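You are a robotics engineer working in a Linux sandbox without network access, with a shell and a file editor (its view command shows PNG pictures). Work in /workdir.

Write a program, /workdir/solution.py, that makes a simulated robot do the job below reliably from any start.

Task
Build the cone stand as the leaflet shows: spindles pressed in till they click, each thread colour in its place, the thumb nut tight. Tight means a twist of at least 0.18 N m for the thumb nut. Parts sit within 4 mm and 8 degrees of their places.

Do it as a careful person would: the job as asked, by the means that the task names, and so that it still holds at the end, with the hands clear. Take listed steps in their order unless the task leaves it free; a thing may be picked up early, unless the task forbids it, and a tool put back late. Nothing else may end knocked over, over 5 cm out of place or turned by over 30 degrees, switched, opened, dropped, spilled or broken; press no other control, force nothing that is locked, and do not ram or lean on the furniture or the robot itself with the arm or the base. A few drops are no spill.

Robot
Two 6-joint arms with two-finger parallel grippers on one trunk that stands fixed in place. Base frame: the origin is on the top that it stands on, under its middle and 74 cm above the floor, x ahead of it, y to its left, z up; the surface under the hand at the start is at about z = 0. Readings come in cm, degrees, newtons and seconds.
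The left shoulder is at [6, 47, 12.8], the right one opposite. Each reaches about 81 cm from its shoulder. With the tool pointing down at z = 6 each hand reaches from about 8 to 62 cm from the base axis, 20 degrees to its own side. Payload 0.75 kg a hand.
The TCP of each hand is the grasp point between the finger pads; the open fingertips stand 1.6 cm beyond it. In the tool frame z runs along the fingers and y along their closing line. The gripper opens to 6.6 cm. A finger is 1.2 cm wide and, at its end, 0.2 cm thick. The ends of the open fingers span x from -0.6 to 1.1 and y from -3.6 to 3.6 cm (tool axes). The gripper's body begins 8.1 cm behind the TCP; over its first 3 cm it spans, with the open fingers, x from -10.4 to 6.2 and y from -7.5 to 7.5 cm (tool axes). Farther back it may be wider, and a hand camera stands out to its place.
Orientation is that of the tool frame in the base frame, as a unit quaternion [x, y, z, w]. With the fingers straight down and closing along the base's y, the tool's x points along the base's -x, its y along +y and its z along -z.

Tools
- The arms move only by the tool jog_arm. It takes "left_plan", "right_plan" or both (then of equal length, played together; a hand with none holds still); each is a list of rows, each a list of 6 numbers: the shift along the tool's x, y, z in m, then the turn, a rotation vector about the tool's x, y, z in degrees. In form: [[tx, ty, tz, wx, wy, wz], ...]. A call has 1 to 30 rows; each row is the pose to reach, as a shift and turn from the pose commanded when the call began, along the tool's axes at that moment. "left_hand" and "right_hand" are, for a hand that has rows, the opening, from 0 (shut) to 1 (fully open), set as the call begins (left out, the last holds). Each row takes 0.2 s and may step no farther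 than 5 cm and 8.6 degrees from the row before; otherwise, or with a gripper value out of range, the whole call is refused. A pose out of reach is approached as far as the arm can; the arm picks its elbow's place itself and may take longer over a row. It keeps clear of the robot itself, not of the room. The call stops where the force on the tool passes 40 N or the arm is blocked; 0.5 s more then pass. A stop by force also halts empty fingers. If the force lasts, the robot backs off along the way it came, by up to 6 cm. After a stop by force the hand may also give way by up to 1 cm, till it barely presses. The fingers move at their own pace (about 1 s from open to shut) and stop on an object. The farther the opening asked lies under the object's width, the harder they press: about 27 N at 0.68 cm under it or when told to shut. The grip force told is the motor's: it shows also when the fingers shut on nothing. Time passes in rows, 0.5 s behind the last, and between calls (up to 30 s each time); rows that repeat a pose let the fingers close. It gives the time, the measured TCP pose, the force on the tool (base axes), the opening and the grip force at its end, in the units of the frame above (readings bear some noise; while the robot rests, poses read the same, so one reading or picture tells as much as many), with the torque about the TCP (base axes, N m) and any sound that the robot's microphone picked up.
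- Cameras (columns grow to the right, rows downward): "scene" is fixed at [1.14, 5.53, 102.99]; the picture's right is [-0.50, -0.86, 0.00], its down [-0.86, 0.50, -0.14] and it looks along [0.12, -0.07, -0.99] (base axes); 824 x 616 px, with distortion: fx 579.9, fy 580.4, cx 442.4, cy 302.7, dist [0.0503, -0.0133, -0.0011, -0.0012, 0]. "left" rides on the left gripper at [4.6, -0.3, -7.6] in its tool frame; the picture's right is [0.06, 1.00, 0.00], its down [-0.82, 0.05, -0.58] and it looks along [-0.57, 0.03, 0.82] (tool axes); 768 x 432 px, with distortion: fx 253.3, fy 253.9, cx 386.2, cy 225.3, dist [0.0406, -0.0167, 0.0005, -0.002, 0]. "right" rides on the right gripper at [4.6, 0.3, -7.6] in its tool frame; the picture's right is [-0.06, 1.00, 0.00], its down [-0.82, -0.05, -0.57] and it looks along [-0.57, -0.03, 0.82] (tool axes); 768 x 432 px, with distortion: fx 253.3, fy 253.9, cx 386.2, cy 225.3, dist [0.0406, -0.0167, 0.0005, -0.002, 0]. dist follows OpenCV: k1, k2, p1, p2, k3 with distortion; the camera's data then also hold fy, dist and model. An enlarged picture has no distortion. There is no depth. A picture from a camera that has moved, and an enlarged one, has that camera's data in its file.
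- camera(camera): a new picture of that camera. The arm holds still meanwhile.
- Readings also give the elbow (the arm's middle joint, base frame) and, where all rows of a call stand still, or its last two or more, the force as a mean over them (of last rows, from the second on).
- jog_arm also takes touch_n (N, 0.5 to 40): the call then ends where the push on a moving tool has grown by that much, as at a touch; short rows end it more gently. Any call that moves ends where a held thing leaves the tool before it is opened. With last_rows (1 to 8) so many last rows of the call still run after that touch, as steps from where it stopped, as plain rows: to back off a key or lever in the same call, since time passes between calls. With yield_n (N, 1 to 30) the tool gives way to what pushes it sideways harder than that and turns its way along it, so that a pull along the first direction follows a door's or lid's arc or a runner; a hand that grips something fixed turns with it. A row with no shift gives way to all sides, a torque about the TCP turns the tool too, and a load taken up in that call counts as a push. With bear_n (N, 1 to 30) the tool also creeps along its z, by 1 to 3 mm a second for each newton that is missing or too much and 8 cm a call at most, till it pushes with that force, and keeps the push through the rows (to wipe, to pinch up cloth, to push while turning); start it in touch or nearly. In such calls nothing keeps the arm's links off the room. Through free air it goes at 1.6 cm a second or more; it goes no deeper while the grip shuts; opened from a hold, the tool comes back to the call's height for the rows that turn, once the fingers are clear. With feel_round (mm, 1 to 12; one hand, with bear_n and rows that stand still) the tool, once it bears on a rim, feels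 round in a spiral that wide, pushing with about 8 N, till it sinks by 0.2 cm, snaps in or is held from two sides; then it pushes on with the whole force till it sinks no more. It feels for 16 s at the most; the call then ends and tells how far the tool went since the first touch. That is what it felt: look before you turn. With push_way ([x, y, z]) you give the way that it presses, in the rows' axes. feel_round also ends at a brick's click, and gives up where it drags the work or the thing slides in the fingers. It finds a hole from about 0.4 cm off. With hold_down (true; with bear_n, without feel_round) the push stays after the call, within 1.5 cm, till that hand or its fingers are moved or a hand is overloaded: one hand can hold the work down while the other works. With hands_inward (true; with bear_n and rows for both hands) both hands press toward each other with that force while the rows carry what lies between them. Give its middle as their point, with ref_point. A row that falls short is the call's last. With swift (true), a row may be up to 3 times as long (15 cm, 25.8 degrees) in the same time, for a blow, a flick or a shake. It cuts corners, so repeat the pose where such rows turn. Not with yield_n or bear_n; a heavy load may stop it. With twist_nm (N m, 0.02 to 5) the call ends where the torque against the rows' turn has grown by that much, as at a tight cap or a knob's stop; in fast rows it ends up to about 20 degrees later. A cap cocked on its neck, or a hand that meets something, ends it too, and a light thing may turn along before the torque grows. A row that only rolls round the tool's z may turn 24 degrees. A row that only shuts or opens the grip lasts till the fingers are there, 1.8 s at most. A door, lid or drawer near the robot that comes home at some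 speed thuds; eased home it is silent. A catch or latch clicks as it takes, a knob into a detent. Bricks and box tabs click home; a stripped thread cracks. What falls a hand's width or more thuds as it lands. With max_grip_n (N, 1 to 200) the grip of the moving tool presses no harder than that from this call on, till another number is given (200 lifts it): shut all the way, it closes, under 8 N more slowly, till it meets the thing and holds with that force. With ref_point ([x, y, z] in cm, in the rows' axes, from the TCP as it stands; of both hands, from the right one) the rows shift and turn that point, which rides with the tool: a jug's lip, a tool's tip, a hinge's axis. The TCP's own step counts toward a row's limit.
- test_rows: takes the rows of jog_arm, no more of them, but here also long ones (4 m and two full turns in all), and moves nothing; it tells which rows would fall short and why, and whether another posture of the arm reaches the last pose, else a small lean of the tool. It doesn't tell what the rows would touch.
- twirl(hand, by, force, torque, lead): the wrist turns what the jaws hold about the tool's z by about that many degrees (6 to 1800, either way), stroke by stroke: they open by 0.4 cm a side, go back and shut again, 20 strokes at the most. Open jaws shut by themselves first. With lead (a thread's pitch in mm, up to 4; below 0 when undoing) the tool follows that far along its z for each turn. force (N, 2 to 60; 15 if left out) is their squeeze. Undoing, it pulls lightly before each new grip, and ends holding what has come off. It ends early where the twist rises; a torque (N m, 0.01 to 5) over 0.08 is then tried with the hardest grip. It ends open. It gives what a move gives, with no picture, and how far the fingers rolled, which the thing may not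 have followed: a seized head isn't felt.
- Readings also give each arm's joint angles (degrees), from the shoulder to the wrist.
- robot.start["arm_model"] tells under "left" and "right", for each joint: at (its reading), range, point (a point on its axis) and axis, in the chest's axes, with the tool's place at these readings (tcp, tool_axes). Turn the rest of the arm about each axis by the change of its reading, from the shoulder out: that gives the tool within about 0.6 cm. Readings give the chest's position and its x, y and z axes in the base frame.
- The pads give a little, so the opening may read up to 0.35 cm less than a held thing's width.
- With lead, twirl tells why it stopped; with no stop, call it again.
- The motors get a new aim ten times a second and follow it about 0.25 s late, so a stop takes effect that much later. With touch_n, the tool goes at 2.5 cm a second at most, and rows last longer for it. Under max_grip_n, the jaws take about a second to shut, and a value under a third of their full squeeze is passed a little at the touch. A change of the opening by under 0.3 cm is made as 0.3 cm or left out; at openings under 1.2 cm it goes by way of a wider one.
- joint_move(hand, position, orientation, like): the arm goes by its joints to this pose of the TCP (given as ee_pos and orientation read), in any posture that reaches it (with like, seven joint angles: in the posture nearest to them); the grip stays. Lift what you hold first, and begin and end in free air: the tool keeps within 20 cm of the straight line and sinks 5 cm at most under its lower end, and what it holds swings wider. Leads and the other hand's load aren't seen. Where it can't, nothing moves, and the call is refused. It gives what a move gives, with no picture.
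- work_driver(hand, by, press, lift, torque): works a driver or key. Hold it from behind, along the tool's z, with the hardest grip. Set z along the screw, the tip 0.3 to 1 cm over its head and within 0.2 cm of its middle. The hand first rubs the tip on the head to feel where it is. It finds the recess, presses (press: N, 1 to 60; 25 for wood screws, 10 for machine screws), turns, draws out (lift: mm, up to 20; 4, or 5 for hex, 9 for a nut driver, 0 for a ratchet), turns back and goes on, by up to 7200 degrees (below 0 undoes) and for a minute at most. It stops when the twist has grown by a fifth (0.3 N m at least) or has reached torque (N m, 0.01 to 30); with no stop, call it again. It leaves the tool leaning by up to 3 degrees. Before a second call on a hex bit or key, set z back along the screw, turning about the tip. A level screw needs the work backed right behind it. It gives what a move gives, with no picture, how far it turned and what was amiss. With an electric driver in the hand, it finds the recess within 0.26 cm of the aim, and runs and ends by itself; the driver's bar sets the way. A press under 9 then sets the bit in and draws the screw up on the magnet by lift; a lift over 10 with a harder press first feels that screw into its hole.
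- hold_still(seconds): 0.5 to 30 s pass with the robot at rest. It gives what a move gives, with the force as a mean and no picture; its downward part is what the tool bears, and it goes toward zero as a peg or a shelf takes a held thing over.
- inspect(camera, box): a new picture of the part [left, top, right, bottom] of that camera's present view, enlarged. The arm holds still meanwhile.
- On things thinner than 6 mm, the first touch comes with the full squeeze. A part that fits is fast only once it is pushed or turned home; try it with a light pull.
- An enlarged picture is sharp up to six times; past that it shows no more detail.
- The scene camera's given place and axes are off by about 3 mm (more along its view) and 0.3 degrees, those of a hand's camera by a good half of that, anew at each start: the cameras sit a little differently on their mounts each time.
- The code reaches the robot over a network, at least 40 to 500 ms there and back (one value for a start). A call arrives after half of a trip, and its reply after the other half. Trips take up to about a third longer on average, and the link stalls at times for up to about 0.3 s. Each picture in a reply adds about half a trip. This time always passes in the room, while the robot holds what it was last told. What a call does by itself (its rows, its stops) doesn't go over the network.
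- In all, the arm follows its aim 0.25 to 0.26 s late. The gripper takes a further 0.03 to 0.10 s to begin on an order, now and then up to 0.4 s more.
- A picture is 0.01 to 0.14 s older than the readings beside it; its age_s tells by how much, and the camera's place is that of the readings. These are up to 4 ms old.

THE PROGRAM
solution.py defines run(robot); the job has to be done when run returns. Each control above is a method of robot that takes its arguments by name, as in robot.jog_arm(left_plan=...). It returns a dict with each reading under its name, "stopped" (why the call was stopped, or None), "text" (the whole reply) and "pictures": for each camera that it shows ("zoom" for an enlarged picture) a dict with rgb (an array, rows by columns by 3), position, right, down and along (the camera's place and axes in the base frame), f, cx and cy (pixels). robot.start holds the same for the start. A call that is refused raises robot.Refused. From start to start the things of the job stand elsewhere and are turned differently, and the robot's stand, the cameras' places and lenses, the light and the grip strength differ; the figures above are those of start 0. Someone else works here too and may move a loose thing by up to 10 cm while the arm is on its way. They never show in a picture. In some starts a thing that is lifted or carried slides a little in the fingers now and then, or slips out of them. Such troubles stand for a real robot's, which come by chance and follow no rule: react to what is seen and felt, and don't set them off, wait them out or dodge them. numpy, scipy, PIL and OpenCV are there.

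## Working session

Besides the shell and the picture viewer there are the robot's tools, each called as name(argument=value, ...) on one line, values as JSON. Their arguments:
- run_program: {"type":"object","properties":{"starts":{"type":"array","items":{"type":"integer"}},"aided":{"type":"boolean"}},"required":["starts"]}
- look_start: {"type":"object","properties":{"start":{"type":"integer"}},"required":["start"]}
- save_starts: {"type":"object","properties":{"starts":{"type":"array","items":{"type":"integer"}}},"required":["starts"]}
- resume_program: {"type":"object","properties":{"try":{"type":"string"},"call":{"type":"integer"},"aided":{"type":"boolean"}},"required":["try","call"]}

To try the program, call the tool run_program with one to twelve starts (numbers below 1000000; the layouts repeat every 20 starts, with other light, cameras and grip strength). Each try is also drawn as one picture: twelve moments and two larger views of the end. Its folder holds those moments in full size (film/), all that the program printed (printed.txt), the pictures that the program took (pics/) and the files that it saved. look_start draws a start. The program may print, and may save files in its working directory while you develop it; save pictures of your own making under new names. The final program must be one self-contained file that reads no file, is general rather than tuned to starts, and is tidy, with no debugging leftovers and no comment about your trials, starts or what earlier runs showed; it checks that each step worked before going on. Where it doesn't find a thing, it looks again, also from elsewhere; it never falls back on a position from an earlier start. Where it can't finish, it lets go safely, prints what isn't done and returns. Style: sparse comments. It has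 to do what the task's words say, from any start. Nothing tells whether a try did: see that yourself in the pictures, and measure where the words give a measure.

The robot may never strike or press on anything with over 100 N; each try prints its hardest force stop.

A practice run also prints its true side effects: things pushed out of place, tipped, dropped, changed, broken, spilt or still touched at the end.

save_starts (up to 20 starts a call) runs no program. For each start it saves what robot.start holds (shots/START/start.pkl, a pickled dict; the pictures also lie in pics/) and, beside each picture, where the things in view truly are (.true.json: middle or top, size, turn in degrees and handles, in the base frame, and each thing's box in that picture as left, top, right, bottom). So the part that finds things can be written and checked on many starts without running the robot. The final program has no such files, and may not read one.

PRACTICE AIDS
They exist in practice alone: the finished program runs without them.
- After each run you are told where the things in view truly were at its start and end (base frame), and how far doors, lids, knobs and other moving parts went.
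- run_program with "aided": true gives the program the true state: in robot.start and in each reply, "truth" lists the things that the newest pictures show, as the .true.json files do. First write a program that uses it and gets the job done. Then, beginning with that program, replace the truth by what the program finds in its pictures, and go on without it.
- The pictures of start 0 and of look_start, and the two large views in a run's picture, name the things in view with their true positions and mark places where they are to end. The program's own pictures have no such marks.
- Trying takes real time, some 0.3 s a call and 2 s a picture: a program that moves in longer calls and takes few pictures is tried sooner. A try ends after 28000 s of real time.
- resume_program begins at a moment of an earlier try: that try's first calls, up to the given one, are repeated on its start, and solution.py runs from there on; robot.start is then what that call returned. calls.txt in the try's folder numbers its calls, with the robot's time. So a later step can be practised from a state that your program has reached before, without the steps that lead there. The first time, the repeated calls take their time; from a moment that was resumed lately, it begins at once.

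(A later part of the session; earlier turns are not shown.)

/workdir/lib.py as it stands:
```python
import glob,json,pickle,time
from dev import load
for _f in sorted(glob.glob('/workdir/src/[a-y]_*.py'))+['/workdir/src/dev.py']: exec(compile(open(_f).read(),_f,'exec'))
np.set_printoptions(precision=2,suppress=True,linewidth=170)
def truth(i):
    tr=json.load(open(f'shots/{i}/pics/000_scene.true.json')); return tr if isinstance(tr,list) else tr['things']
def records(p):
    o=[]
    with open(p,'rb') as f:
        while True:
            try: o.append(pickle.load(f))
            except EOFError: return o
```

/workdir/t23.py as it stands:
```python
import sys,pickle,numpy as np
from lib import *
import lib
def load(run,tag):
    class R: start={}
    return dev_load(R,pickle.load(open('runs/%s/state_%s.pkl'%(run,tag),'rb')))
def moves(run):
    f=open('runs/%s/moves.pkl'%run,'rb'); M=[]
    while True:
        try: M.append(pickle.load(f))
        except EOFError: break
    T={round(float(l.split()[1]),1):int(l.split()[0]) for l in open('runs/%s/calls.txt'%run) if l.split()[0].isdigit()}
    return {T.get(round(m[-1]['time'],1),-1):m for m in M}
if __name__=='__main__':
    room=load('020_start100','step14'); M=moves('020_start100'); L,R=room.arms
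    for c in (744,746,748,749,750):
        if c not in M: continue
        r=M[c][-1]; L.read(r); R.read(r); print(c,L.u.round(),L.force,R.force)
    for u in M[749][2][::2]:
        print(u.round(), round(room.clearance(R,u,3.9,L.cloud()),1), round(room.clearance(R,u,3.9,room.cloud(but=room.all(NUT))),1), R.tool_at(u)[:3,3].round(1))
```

View /tmp/a.png

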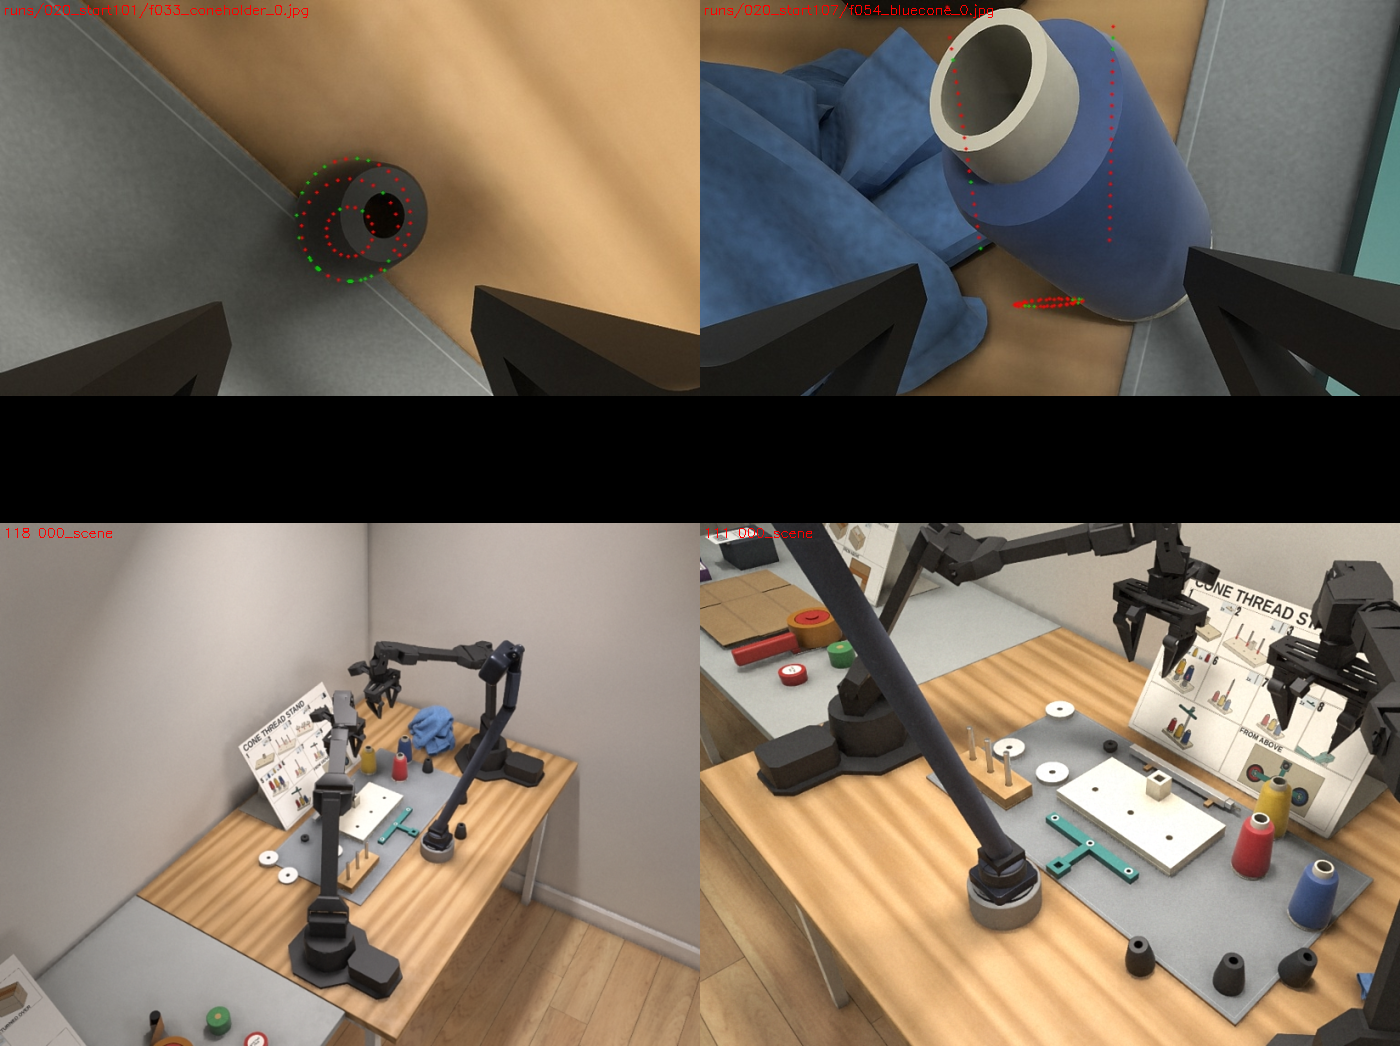

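```bash
cd /workdir && python3 - <<'E'
from t23 import *
st=pickle.load(open('shots/118/start.pkl','rb'))
for j in st['arm_model']['right']['joints'] if 'joints' in st['arm_model']['right'] else st['arm_model']['right']: print(j)
E
grep -l -i "waist\|own body\|robot itself" runs/0*/printed.txt runs/0*/notes.txt 2>/dev/null | head; grep -h -i "own body\|robot itself\|itself" runs/0*/printed.txt runs/0*/notes.txt 2>/dev/null | cut -c1-260 | sort | uniq -c | sort -rn | head -8; cat t6.py | head -30; head -5 runs/020_start111/notes.txt
```

```text
at
range
point
axis
slides
tcp
tool_axes
from lib import *
import lib,os,sys
class F: pass
def true_room(st):
    f=F(); f.start=pickle.load(open(f'/workdir/shots/{st}/start.pkl','rb')); room=Room(f)
    for a in room.arms: a.u=a.home
    tr=truth(st); k=0
    for t in tr:
        n,c=t['name'],t['centre']
        K={'cone stand base':BASE,'foam pad':PAD,'cone holder':HOLDER,'thread cone':CONES[k%3],'steel spindle':SPINDLE,'thumb nut':NUT,'square mast':MAST,'thread guide bar':BAR}.get(n)
        if K is None: continue
        k+=n=='thread cone'; R=np.eye(4)
        if K is BASE: R=spin(t['yaw']+90)
        if K is BAR: R=spin(t['yaw']+90)
        if K is MAST: R=spin(90,0)
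        room.things.append(Thing(n,K,pose(c)@R@pose(-K.solid.middle)))
    sp=np.mean([t.T[:3,3] for t in room.all(SPINDLE)],0); room.things.append(Thing('block',BLOCK,pose(sp-.5*UP)))
    m=room.all(MAST)[0].middle; room.things.append(Thing('leaf',LEAFLET,pose((m[0]+5,m[1]-2,0))))
    room.mat=Thing('mat',BOARD,pose((m[0]-13.5,m[1]-.4,0)))
    return room
TROUBLE Trouble('the base is not to be seen') call 20
TROUBLE Trouble('the base is not to be seen') call 41
TROUBLE Trouble('the base is not to be seen') call 62
```

```bash
cd /workdir; wc -l src/*; cat src/a_geo.py src/b_kinds.py
```

```text
  140 src/a_geo.py
  137 src/b_kinds.py
  181 src/c_view.py
  248 src/d_arm.py
   83 src/dev.py
  157 src/e_room.py
   79 src/f_cal.py
  143 src/g_find.py
  243 src/h_pick.py
  287 src/i_fit.py
  283 src/j_job.py
 1981 total
"""Builds the cone thread stand. Lengths are in cm, angles in degrees, poses are 4x4 matrices."""
from contextlib import contextmanager, suppress
from functools import lru_cache
from itertools import product

import cv2
import numpy as np
from scipy.optimize import least_squares
from scipy.spatial import ConvexHull
from scipy.spatial.transform import Rotation

UP = np.array([0.0, 0.0, 1.0])
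norm, inv = np.linalg.norm, np.linalg.inv


class Trouble(Exception):
    """A step did not work and may be tried again."""


class Unfit(Trouble):
    """A part has to be put down and taken anew."""


class Lost(Trouble):
    """A thing is not where it was."""

    def __init__(self, thing):
        super().__init__('the %s is not where it was' % thing.name)
        self.thing = thing


# ---------------------------------------------------------------- geometry

def unit(v):
    return np.asarray(v, float) / (norm(v, axis=-1, keepdims=True) + 1e-12)


def turn(vector):
    return Rotation.from_rotvec(vector, degrees=True).as_matrix()


def angles(R):
    return Rotation.from_matrix(R[:3, :3]).as_rotvec(degrees=True)


def pose(place=(0, 0, 0), R=None):
    T = np.eye(4)
    T[:3, 3] = place
    if R is not None:
        T[:3, :3] = R[:3, :3]
    return T


def spin(angle, axis=2):
    c, s = np.cos(np.radians(angle)), np.sin(np.radians(angle))
    i, j = (axis + 1) % 3, (axis + 2) % 3
    T = np.eye(4)
    T[i, i], T[i, j], T[j, i], T[j, j] = c, -s, s, c
    return T


def put(T, points):
    return np.asarray(points, float) @ T[:3, :3].T + T[:3, 3]


def nudge(d):
    return pose(d[:3], turn(d[3:]))


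def raised(T, height):
    return pose(height * UP) @ T


def about(centre, T):
    return pose(centre) @ T @ pose(-np.asarray(centre))


def between(A, B, share):
    return pose(A[:3, 3] + share * (B[:3, 3] - A[:3, 3]), turn(share * angles(B @ inv(A))) @ A[:3, :3])


def angle_of(a, b):
    return np.degrees(np.arccos(np.clip(unit(a) @ unit(b), -1, 1)))


def heading_of(v):
    return np.degrees(np.arctan2(v[1], v[0]))


def lean(heading, tilt):
    """Tool axes that point down and lean toward the heading, with the jaws closing level."""
    return spin(heading) @ spin(180 - tilt, 1)


def box(xs, ys, zs):
    return np.array(list(product(xs, ys, zs)), float)


def lathe(*profile, sides=16):
    a = np.arange(sides) * 2 * np.pi / sides
    return np.vstack([np.c_[r * np.cos(a), r * np.sin(a), np.full(sides, z)] for z, r in profile])


class Solid:
    """A union of convex pieces."""

    def __init__(self, pieces, spacing=0.6):
        hulls = [ConvexHull(piece) for piece in pieces]
        planes = [np.unique(hull.equations.round(4), axis=0) for hull in hulls]
        self.planes = np.array([np.resize(p, (max(map(len, planes)), 4)) for p in planes])
        self.corners = np.vstack(pieces)
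        self.low, self.high = self.corners.min(0), self.corners.max(0)
        self.middle = (self.low + self.high) / 2
        points = [self.corners]
        for a, b, c in np.vstack([hull.points[hull.simplices] for hull in hulls]):
            n = int(max(norm(b - a), norm(c - a), norm(c - b)) / spacing) + 1
            i, j = np.triu_indices(n + 1)
            points.append(a + np.outer(i / n, b - a) + np.outer(1 - j / n, c - a))
        points = np.vstack(points)
        self.cloud = points[np.unique((points / spacing).round(), axis=0, return_index=True)[1]]

    def heights(self, points):
        flat = self.planes.reshape(-1, 4)
        return (points @ flat[:, :3].T + flat[:, 3]).reshape(-1, *self.planes.shape[:2])

    def distance(self, T, points, margins=0.0):
        """The least distance of the points from the solid at T, up to 3 cm."""
        points = (points - T[:3, 3]) @ T[:3, :3]
        points = points[((points > self.low - 4) & (points < self.high + 4)).all(1)]
        return np.min(self.heights(points).max(2) - margins, initial=3.0)

    def hides(self, points, eye, grown=0.0):
        """Whether the solid lies between each point and the eye."""
        a, b = self.heights(points) - grown, self.heights(eye[None]) - grown
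        crossing = a / np.where(a == b, 1e-9, a - b)
        enters = np.where(a > 0, np.where(b > 0, 2, crossing), 0).max(2)
        leaves = np.where((b > 0) & (a <= 0), crossing, 1).min(2)
        return ((enters < leaves) & (b > 0).any(2)).any(1)


# ---------------------------------------------------------------- shapes
# An edge sample is a point, its tangent, its outward direction and a sign: 1 if brighter inside, -1 if darker.

def line(a, b, out, sign=0, step=0.5):
    a, b = np.array(a, float), np.array(b, float)
    n = max(2, int(norm(b - a) / step))
    return np.hstack([a + (b - a) * (np.arange(n)[:, None] + 0.5) / n, np.tile(np.r_[unit(b - a), out, sign], (n, 1))])


def ring(centre, radius, sign=0):
    n = int(14 + 10 * radius)
    out = lathe((0, 1), sides=n)
    return np.c_[centre + radius * out, np.cross(UP, out), out, np.full(n, sign)]


def outline(corners, z, sign=0, step=0.5):
    """The sides of a level polygon, given counter-clockwise."""
    corners = [np.r_[corner, z] for corner in corners]
    return np.vstack([line(a, b, unit(np.cross(b - a, UP)), sign, step)
                      for a, b in zip(corners, corners[1:] + corners[:1])])


def rectangle(x, y, half_x, half_y):
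    return [(x + i * half_x, y + j * half_y) for i, j in ((1, -1), (1, 1), (-1, 1), (-1, -1))]


def posts(corners, low, high, step=0.4):
    return np.vstack([line((*c, low), (*c, high), unit(np.r_[c - np.mean(corners, 0), 0]), 0, step) for c in corners])


class Kind:
    """A part's shape. Its origin is the middle of its foot, and z points up as it is built in."""

    def __init__(self, pieces, edges, tone, flanks=(), spins=(0,), spacing=0.6):
        self.solid = Solid(pieces, spacing)
        self.fixed, self.flanks, self.tone = np.vstack(edges), flanks, tone
        self.spins = [spin(a) for a in spins]
        self.round = len(spins) > 4

    def edges(self, eye):
        """The edge samples that are seen from the eye, with the outlines of round flanks."""
        found = [self.fixed]
        for z0, r0, z1, r1, sign in self.flanks:
            cosine = (r0 - (r0 - r1) / (z1 - z0) * (eye[2] - z0)) / (norm(eye[:2]) + 1e-9)
            for side in (-1, 1) if abs(cosine) < 1 else ():
                out = spin(heading_of(eye) + side * np.degrees(np.arccos(cosine)))[:3, 0]
                found.append(line(r0 * out + z0 * UP, r1 * out + z1 * UP, out, sign, 0.35))
        found = np.vstack(found)
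        return found[~self.solid.hides(found[:, :3], eye, -0.02)]


MAT = 0.6
PLATE, SOCKET_TOP, SPINDLE_FOOT = 2.0, 5.4, 0.8
HOLES = [(-1.7, 7.8), (-1.7, 0.0), (-1.7, -7.8)]
SOCKET = (4.7, 0.0)
SHAFT, TENON, STUD = 20.35, 21.55, 23.1
ANY = range(0, 360, 15)

BASE = Kind([box((-6.5, 6.5), (-12, 12), (0, PLATE)), box((3.33, 6.07), (-1.37, 1.37), (PLATE, SOCKET_TOP))],
            [outline(rectangle(0, 0, 6.5, 12), PLATE, 1, 0.6), outline(rectangle(0, 0, 6.5, 12), 0, 0, 1.2),
             outline(rectangle(*SOCKET, 1.37, 1.37), SOCKET_TOP, 0, 0.35),
             outline(rectangle(*SOCKET, 0.75, 0.75), SOCKET_TOP - 0.2, -1, 0.3),
             posts(rectangle(*SOCKET, 1.37, 1.37), PLATE, SOCKET_TOP)]
            + [ring((*hole, PLATE), 0.55, -1) for hole in HOLES], 'white', spacing=0.9)
SPINDLE = Kind([lathe((0, 0.4), (0.1, 0.5), (8.4, 0.5), (8.5, 0.4))],
               [ring((0, 0, 8.5), 0.4), ring((0, 0, 8.4), 0.5), ring((0, 0, 0.1), 0.5)],
               'steel', [(0.1, 0.5, 8.4, 0.5, 0)], ANY, 0.4)
PAD = Kind([lathe((0, 2.8), (1, 2.8), sides=24)],
           [ring((0, 0, 1), 2.8), ring((0, 0, 0), 2.8), ring((0, 0, 1), 0.6, -1)], 'white', (), ANY)
HOLDER = Kind([lathe((0, 1.9), (0.3, 1.9), (4.5, 1.2))],
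              [ring((0, 0, 0), 1.9, -1), ring((0, 0, 4.5), 1.2), ring((0, 0, 4.5), 0.58)],
              'black', [(0.3, 1.9, 4.5, 1.2, -1)], ANY)
CONES = [Kind([lathe((0, 2.68), (0.7, 2.68), (7.9, 2.1), (8.5, 1.75)), lathe((8.5, 1.25), (9.6, 1.13))],
              [ring((0, 0, 0), 2.68), ring((0, 0, 9.6), 1.13, 1), ring((0, 0, 9.6), 0.9, -1)],
              tone, [(0.7, 2.68, 7.9, 2.1, 0)], ANY) for tone in ('red', 'yellow', 'blue')]
MAST = Kind([box((-0.7, 0.7), (-0.7, 0.7), (0, SHAFT)), box((-0.5, 0.5), (-0.5, 0.5), (SHAFT, TENON)),
             lathe((TENON, 0.28), (STUD, 0.28))],
            [posts(rectangle(0, 0, 0.7, 0.7), 0, SHAFT, 0.7), outline(rectangle(0, 0, 0.7, 0.7), 0, 0, 0.25),
             outline(rectangle(0, 0, 0.7, 0.7), SHAFT, 0, 0.25), posts(rectangle(0, 0, 0.5, 0.5), SHAFT, TENON, 0.3),
             outline(rectangle(0, 0, 0.5, 0.5), TENON, 0, 0.3), ring((0, 0, STUD), 0.22)],
            'steel', [(TENON, 0.28, STUD, 0.28, 0)], (0, 90, 180, 270), 0.5)
BAR_RIM = [(1.3, -1.3), (1.3, 1.3), (-1.3, 1.3), (-1.3, 0.65), (-5.5, 0.65), (-5.5, 9), (-7.3, 9),
           (-7.3, -9), (-5.5, -9), (-5.5, -0.65), (-1.3, -0.65), (-1.3, -1.3)]
BAR = Kind([put(spin(a), box((0.54, 1.3), (-1.3, 1.3), (0, 1.2))) for a in (0, 90, 180, 270)]
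           + [box((-5.5, -1.3), (-0.65, 0.65), (0, 1.2)), box((-7.3, -5.5), (-9, 9), (0, 1.2))],
           [outline(BAR_RIM, 1.2), outline(BAR_RIM, 0, 0, 0.8), outline(rectangle(0, 0, 0.54, 0.54), 1.2, 0, 0.25)], 'teal')
NUT = Kind([lathe((0, 0.85), (0.48, 0.85)), lathe((0.48, 1.23), (0.58, 1.29), (1.4, 1.29), (1.5, 1.2))],
           [ring((0, 0, 0), 0.85, -1), ring((0, 0, 0.48), 1.23), ring((0, 0, 1.5), 1.2), ring((0, 0, 1.5), 0.41)],
           'black', [(0.58, 1.29, 1.4, 1.29, -1)], ANY)
BLOCK = Kind([box((-2.75, 2.75), (-7.3, 7.3), (0, 2.4))],
             [outline(rectangle(0, 0, 2.75, 7.3), 2.4), outline(rectangle(0, 0, 2.75, 7.3), 0)], 'wood', spacing=0.9)
BOARD = Kind([box((-16.5, 16.5), (-32, 32), (0, MAT))], [outline(rectangle(0, 0, 16.5, 32), MAT, 0, 1.5)], 'grey', spacing=9)
SLOPE = spin(-60, 1)
LEAFLET = Kind([put(SLOPE, box((0, 30), (-21, 21), (-0.4, 0)))],
               [line(put(SLOPE, a), put(SLOPE, b), SLOPE[:3, :3] @ out, 1, 1.0) for a, b, out in (
                   ((0, -21, 0), (0, 21, 0), (-1, 0, 0)), ((0, 21, 0), (30, 21, 0), (0, 1, 0)),
                   ((0, -21, 0), (30, -21, 0), (0, -1, 0)), ((30, -21, 0), (30, 21, 0), (1, 0, 0)))], 'white', spacing=1.2)

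TRUNK = Solid([lathe((0, 4.6), (8, 4.6)), lathe((8, 3.2), (13, 3.2)), put(pose(9 * UP) @ spin(-19, 1), lathe((0, 2.5), (52, 2.5)))], 1.2)
ARM_FOOT = Solid([lathe((0, 9), (8, 9)), lathe((8, 6), (16, 6))], 1.5)
LIMB = Solid([lathe((0, 3.5), (31, 3.5), sides=6)], 30)
RESTS = Solid([box((11.7, 15.3), (y - 0.5, y + 0.5), (MAT, 1.3)) for y in (-6.5, 6.5)])
CLUTTER = Solid([box((-12, 20), (-60, -40), (0, 8))], 1.5)  # the table past the mat's right end is not free
FINGER = np.array([(x, y, z) for z, xs, ys in ((1.6, (-0.1, 1.1), (0, 0.25)), (-1, (-1.1, 1.55), (0.15, 1.4)),
                                               (-5.3, (-2.9, 2.9), (0.6, 2.4)), (-7.7, (-2.9, 2.9), (0.6, 2.4)))
                   for x, y in product(xs, ys)])
HAND_MARGINS = np.array([0, 0, 0.25, 0.4, 0.6, 0.6])


@lru_cache(None)
def hand_solid(gap):
    fingers = [(FINGER + (0, gap / 2, 0)) * (1, side, 1) for side in (-1, 1)]
    return Solid(fingers + [box((-3, 3), (-7.5, 7.5), (-11, -7.7)), box((3, 6.3), (-1.6, 1.6), (-12, -7.7)),
                            box((-11.5, -3), (-2.3, 2.3), (-14, -9.4)), box((-3.5, 3.5), (-3.5, 3.5), (-23, -11))], 1.5)


def finger_edges(gap):
    y = gap / 2
    return np.vstack([edge for s in (-1, 1) for edge in (
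        line((1.01, s * (y + 0.18), 1.19), (1.51, s * (y + 1.38), -1.41), (1, s, 0), -1, 0.18),
        line((0.81, s * (y - 0.03), 1.69), (-0.09, s * (y - 0.03), 1.69), (0, -s, 0), -1, 0.11),
        line((-0.29, s * (y + 0.03), 1.19), (-2.31, s * (y + 0.58), -4.41), (0, -s, 0), -1, 0.25))])


class Thing:
    def __init__(self, name, kind, T, carrier=None):
        self.name, self.kind, self.T, self.carrier = name, kind, T, carrier

    @property
    def middle(self):
        return put(self.T, self.kind.solid.middle)

    @property
    def corners(self):
        return put(self.T, self.kind.solid.corners)
```

```bash
cd /workdir; cat src/d_arm.py
```

```text
# ---------------------------------------------------------------- arms

UPPER_ARM, ELBOW_BEND, FOREARM, WRIST = 30.6, 11.23, 30.0, 19.97
LOWEST = np.array([-74.5, -100, 20, -165, 14, -170])  # the waist stops short of the robot's own body
HIGHEST = np.array([74.5, 66, 172, 165, 121, 170])
FRICTION = np.array([0.27, 0.55, 0.45, 0.06, 0.08, 0.2])
UNFELT = np.array([0.04, 0.05, 0.06, 0.03, 0.03, 0.2])
GIVE = np.array([0, 0.19, 0.28, 0, 0, 0])  # degrees for each N m
WIDEST = 6.6


def wrist_point(u):
    """The wrist's distance from the waist's axis and its height over the shoulder."""
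    a, b = np.radians([u[1] + ELBOW_BEND, u[1] + u[2]])
    return UPPER_ARM * np.sin(a) + FOREARM * np.sin(b), UPPER_ARM * np.cos(a) + FOREARM * np.cos(b)


def fold(out, up):
    """Shoulder and elbow angles that put the wrist there."""
    bend = np.arccos(np.clip((out ** 2 + up ** 2 - UPPER_ARM ** 2 - FOREARM ** 2) / (2 * UPPER_ARM * FOREARM), -1, 1))
    rise = np.arctan2(out, up) - np.arctan2(FOREARM * np.sin(bend), UPPER_ARM + FOREARM * np.cos(bend))
    return np.degrees(rise) - ELBOW_BEND, np.degrees(bend) + ELBOW_BEND


class Arm:
    """Keeps the joint readings u, and a model of where the tool truly is for them."""

    def __init__(self, robot, name):
        self.robot, self.name = robot, name
        self.side = 1 if name == 'left' else -1
        self.shoulder = np.add(robot.start['chest position'], (6, 47 * self.side, 0))
        self.offsets, self.shift, self.fix = np.zeros(6), np.zeros(3), np.eye(4)
        self.slack = np.zeros(6)
        self.held = self.grasp = self.width = self.pushed = None
        self.clicked = False
        self.read(robot.start)
        self.lens = View(robot.start['pictures'][name])
        self.told_mount = inv(self.forward(self.u)) @ self.lens.T
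        self.mount = self.told_mount.copy()
        self.home = np.array([-12 * self.side, -25, 105, 0, 85, 0.0])

    def forward(self, u):
        out, up = wrist_point(u)
        R = spin(u[0]) @ spin(u[1] + u[2], 1) @ spin(u[3]) @ spin(u[4], 1) @ spin(u[5])
        return pose(self.shoulder + put(spin(u[0]), (out, 0, up)) + WRIST * R[:3, 2], R)

    def inverse(self, T):
        wrist = T[:3, 3] - WRIST * T[:3, 2] - self.shoulder
        waist, (shoulder, elbow) = heading_of(wrist), fold(norm(wrist[:2]), wrist[2])
        M = spin(-shoulder - elbow, 1) @ spin(-waist) @ T
        return np.array([waist, shoulder, elbow, heading_of(M[:2, 2]), angle_of(M[:3, 2], UP),
                         heading_of((-M[2, 0], M[2, 1]))])

    def tool_at(self, u):
        return pose(self.shift) @ self.forward(u + self.offsets) @ self.fix

    def joints_for(self, T):
        return self.inverse(pose(-self.shift) @ T @ inv(self.fix)) - self.offsets

    @property
    def tool(self):
        return self.tool_at(self.u)

    def elbow_room(self, u):
        """How much farther the upper arm may lean out toward the wall on the right."""
        return 8 + UPPER_ARM * np.sin(np.radians(u[1])) * np.sin(np.radians(u[0])) * (self.side < 0)

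    def reaches(self, u):
        return (u > LOWEST).all() and (u < HIGHEST).all() and u[2] + self.offsets[2] > ELBOW_BEND + 5 and self.elbow_room(u) > 0

    def strain(self, T):
        """How awkward the posture for T is; infinite out of reach."""
        u = self.joints_for(T)
        if not self.reaches(u):
            return np.inf
        spare = np.r_[np.minimum(u - LOWEST, HIGHEST - u), 2 * self.elbow_room(u)]
        cramps = np.r_[(62 - u[2]) / 14, (35 - u[4]) / 20, 1.4 - spare / (3, 4, 8, 8, 5, 8, 3)]
        return (np.maximum(cramps, 0) ** 2).sum() + (u[3] / 90) ** 2 + (u[5] / 120) ** 2

    def bones(self, u):
        """Points along the middle of the upper arm and the forearm."""
        a = np.radians(u[1] + ELBOW_BEND)
        elbow = UPPER_ARM * np.array([np.sin(a), 0, np.cos(a)])
        out, up = wrist_point(u)
        return self.shoulder + put(spin(u[0]), np.r_[np.linspace(elbow / 2, elbow, 4), np.linspace(elbow, (out, 0, up), 9)])

    def read(self, reply):
        self.reply = reply
        self.u = self.inverse(pose(reply[self.name + '_ee_pos'],
                                   Rotation.from_quat(reply[self.name + '_orientation']).as_matrix()))
        self.gap = reply[self.name + '_finger_gap']
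        self.force = np.array(reply[self.name + '_contact_force'])
        self.clicked |= any(sound in reply.get('text', '') for sound in ('snap', 'click'))
        self.follow()

    def follow(self):
        if self.held:
            self.held.T = self.tool @ inv(self.grasp)

    def aim(self, u, slack):
        """The command that brings the soft joints to rest at u, given the way each last turned."""
        return self.forward(u + np.array([0, -0.02 * wrist_point(u)[0], -0.58, 0, -0.12, 0]) + FRICTION * slack)

    def rows(self, path):
        rest, slack = self.u if self.pushed is None else self.pushed, self.slack
        back = inv(self.aim(rest, slack))
        rows, slacks = [], []
        for u in path:
            turning = abs(u - rest) > UNFELT
            rest, slack = np.where(turning, u, rest), np.where(turning, np.sign(u - rest), slack)
            change = back @ self.aim(rest, slack)
            rows.append((change[:3, 3] / 100).tolist() + angles(change).tolist())
            slacks.append(slack)
        return rows, slacks

    def play(self, path, gap=None, touching=False, **options):
        """Runs through the joint readings of the path; says why if it was stopped.

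        A touching tool may end short of the path's end, and the next move sets out from that end.
        """
        if gap is not None:
            options[self.name + '_hand'] = float(np.clip(gap / WIDEST, 0, 1))
        for part in np.array_split(np.array(path), -(-len(path) // 30)):
            rows, slacks = self.rows(part)
            before = self.u, self.slack  #dev
            try:
                self.read(self.robot.jog_arm(**{self.name + '_plan': rows}, **options))
            except self.robot.Refused as error:
                raise Trouble('a move was refused: %s' % error)
            DEV.keep('moves', (self.name, before, part, slacks[-1], self.u, options, {k: v for k, v in self.reply.items() if k != 'pictures'}))  #dev
            DEV.heard(self)  #dev
            stopped = self.reply['stopped']
            self.slack = slacks[norm(part - self.u, axis=1).argmin() if stopped else -1]
            self.pushed = part[-1] if touching and not stopped else None
            if self.held and (self.gap < 0.6 or 'left the tool' in str(stopped)):
                raise self.dropped()
            if stopped:
                return stopped

    def dropped(self):
        thing, self.held = self.held, None
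        thing.T = raised(thing.T, MAT - thing.corners[:, 2].min())
        return Lost(thing)

    def paced(self, at, pace):
        """Rows along the joint path at(0..1), about pace cm apart, that ease in and out."""
        shares = np.linspace(0, 1, 41)
        poses = [self.forward(at(s)) for s in shares]
        steps = [max(norm(A[:3, 3] - B[:3, 3]), 0.5 * norm(angles(inv(A) @ B))) + 1e-6 for A, B in zip(poses, poses[1:])]
        count = int(sum(steps) / pace * 1.2) + 2
        eased = np.cumsum(np.minimum(np.minimum(np.arange(count) + 1, (count - np.arange(count)) ** 1.5 / 2), 2.5))
        eased = np.interp(eased / eased[-1] * sum(steps), np.r_[0, np.cumsum(steps)], shares)
        return [at(s) for s in eased]

    def straight(self, T, pace=1.5):
        start = self.tool
        return self.paced(lambda share: self.joints_for(between(start, T, share)), pace)

    def slide(self, T, pace=1.5, **options):
        path = self.straight(T, pace)
        if not all((u > LOWEST - 5).all() and (u < HIGHEST + 4).all() for u in path):
            raise Trouble('a straight move is out of reach')
        return self.play(path, **options)

    def rates(self, point):
        """How a point of the tool shifts and how the tool turns for a degree of each joint."""
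        T = self.tool
        moved = [self.tool_at(self.u + step) for step in 0.1 * np.eye(6)]
        return np.array([np.r_[put(M, point) - put(T, point), angles(M @ inv(T))] for M in moved]).T / 0.1

    def steered(self, T, point):
        """Readings that put a point of the tool where it is at T, if possible without the sticky waist and elbow."""
        miss = np.r_[put(T, point) - put(self.tool, point), angles(T @ inv(self.tool))]
        rates, weights = self.rates(point) * (0, 1, 0, 1, 1, 1), np.repeat((200, 1), 3)
        step = np.linalg.lstsq(rates * weights[:, None], miss * weights, rcond=None)[0]
        return self.u + step if norm((miss - rates @ step)[3:]) < 2 else self.joints_for(T)

    def trim(self, T, point, within=0.1, tries=2):
        """Brings a point of the tool onto its place at T, in height only roughly."""
        for _ in range(tries):
            miss = put(T, point) - put(self.tool, point)
            DEV.note('  trim', miss, angles(T @ inv(self.tool)))  #dev
            if norm(miss[:2]) < within and abs(miss[2]) < 0.2:
                break
            self.play([self.steered(raised(T, -miss[2] * (abs(miss[2]) < 0.2)), point)] * 2)

    def creep(self, T, point):
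        """A short step toward T that adds to the push of the steps before it."""
        start = self.u if self.pushed is None else self.pushed
        self.play([start + self.steered(T, point) - self.u] * 2, touching=True)

    def relax(self):
        if self.pushed is not None:
            self.play(np.linspace(self.pushed, self.u, 3)[1:])

    def bear(self, T, point, newtons):
        """Presses straight down with a point of the tool, which keeps its place at T but for the height."""
        u = self.joints_for(raised(T, put(self.tool, point)[2] - put(T, point)[2]))
        u = u - GIVE * newtons * np.degrees(self.rates(point)[2]) / 100
        self.play(np.linspace(self.u if self.pushed is None else self.pushed, u, 4)[1:], touching=True)

    def jaws(self, gap, **options):
        touching = self.pushed is not None
        self.play([self.pushed if touching else self.u] * 3, gap, touching, **options)

    def trust(self, view):
        """Corrects the model by the true pose of the camera in its latest view."""
        self.fix = self.fix @ inv(self.tool) @ view.T @ inv(self.mount)
        self.follow()

    def screens(self):
        upper = pose(self.shoulder) @ spin(self.u[0]) @ spin(self.u[1] + ELBOW_BEND, 1)
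        lower = upper @ pose(UPPER_ARM * UP) @ spin(self.u[2] - ELBOW_BEND, 1)
        return [(hand_solid(round(self.gap, 1)), self.tool, 0.25), (LIMB, upper, 0), (LIMB, lower, 0)]

    def cloud(self):
        sleeve = lathe((-3, 3), (0, 4.5), (3, 3), sides=6)
        return np.vstack([put(self.tool, hand_solid(round(self.gap)).cloud), (self.bones(self.u)[:, None] + sleeve).reshape(-1, 3)])

    @property
    def load(self):
        return self.held and (self.held.kind.solid, self.grasp)

    def look(self, points=None):
        """A picture by the hand's camera, enlarged round the points if there are any."""
        self.lens.T = self.tool @ self.mount
        frame = None if points is None else zoom_box(self.lens, points)
        if frame:
            reply = self.robot.inspect(camera=self.name, box=frame)
        else:
            reply = self.robot.camera(camera=self.name)
        DEV.truth = reply.get('truth', [])  #dev
        view = View(reply['pictures']['zoom' if frame else self.name])
        self.u = self.inverse(view.T @ inv(self.told_mount))
        self.follow()
        view.T, view.mount, view.hand = self.tool @ self.mount, self.mount, hand_solid(round(self.gap, 1))
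        return view


def zoom_box(view, points):
    uv = np.clip(view.project(points), 0, view.size)
    half = np.maximum((uv.max(0) - uv.min(0)) / 2, view.size / 9)
    half = view.size * (half / view.size).max()
    if half[0] < 0.42 * view.size[0]:
        centre = np.clip((uv.max(0) + uv.min(0)) / 2, half, view.size - half)
        return [int(v) for v in np.r_[centre - half, centre + half]]
```

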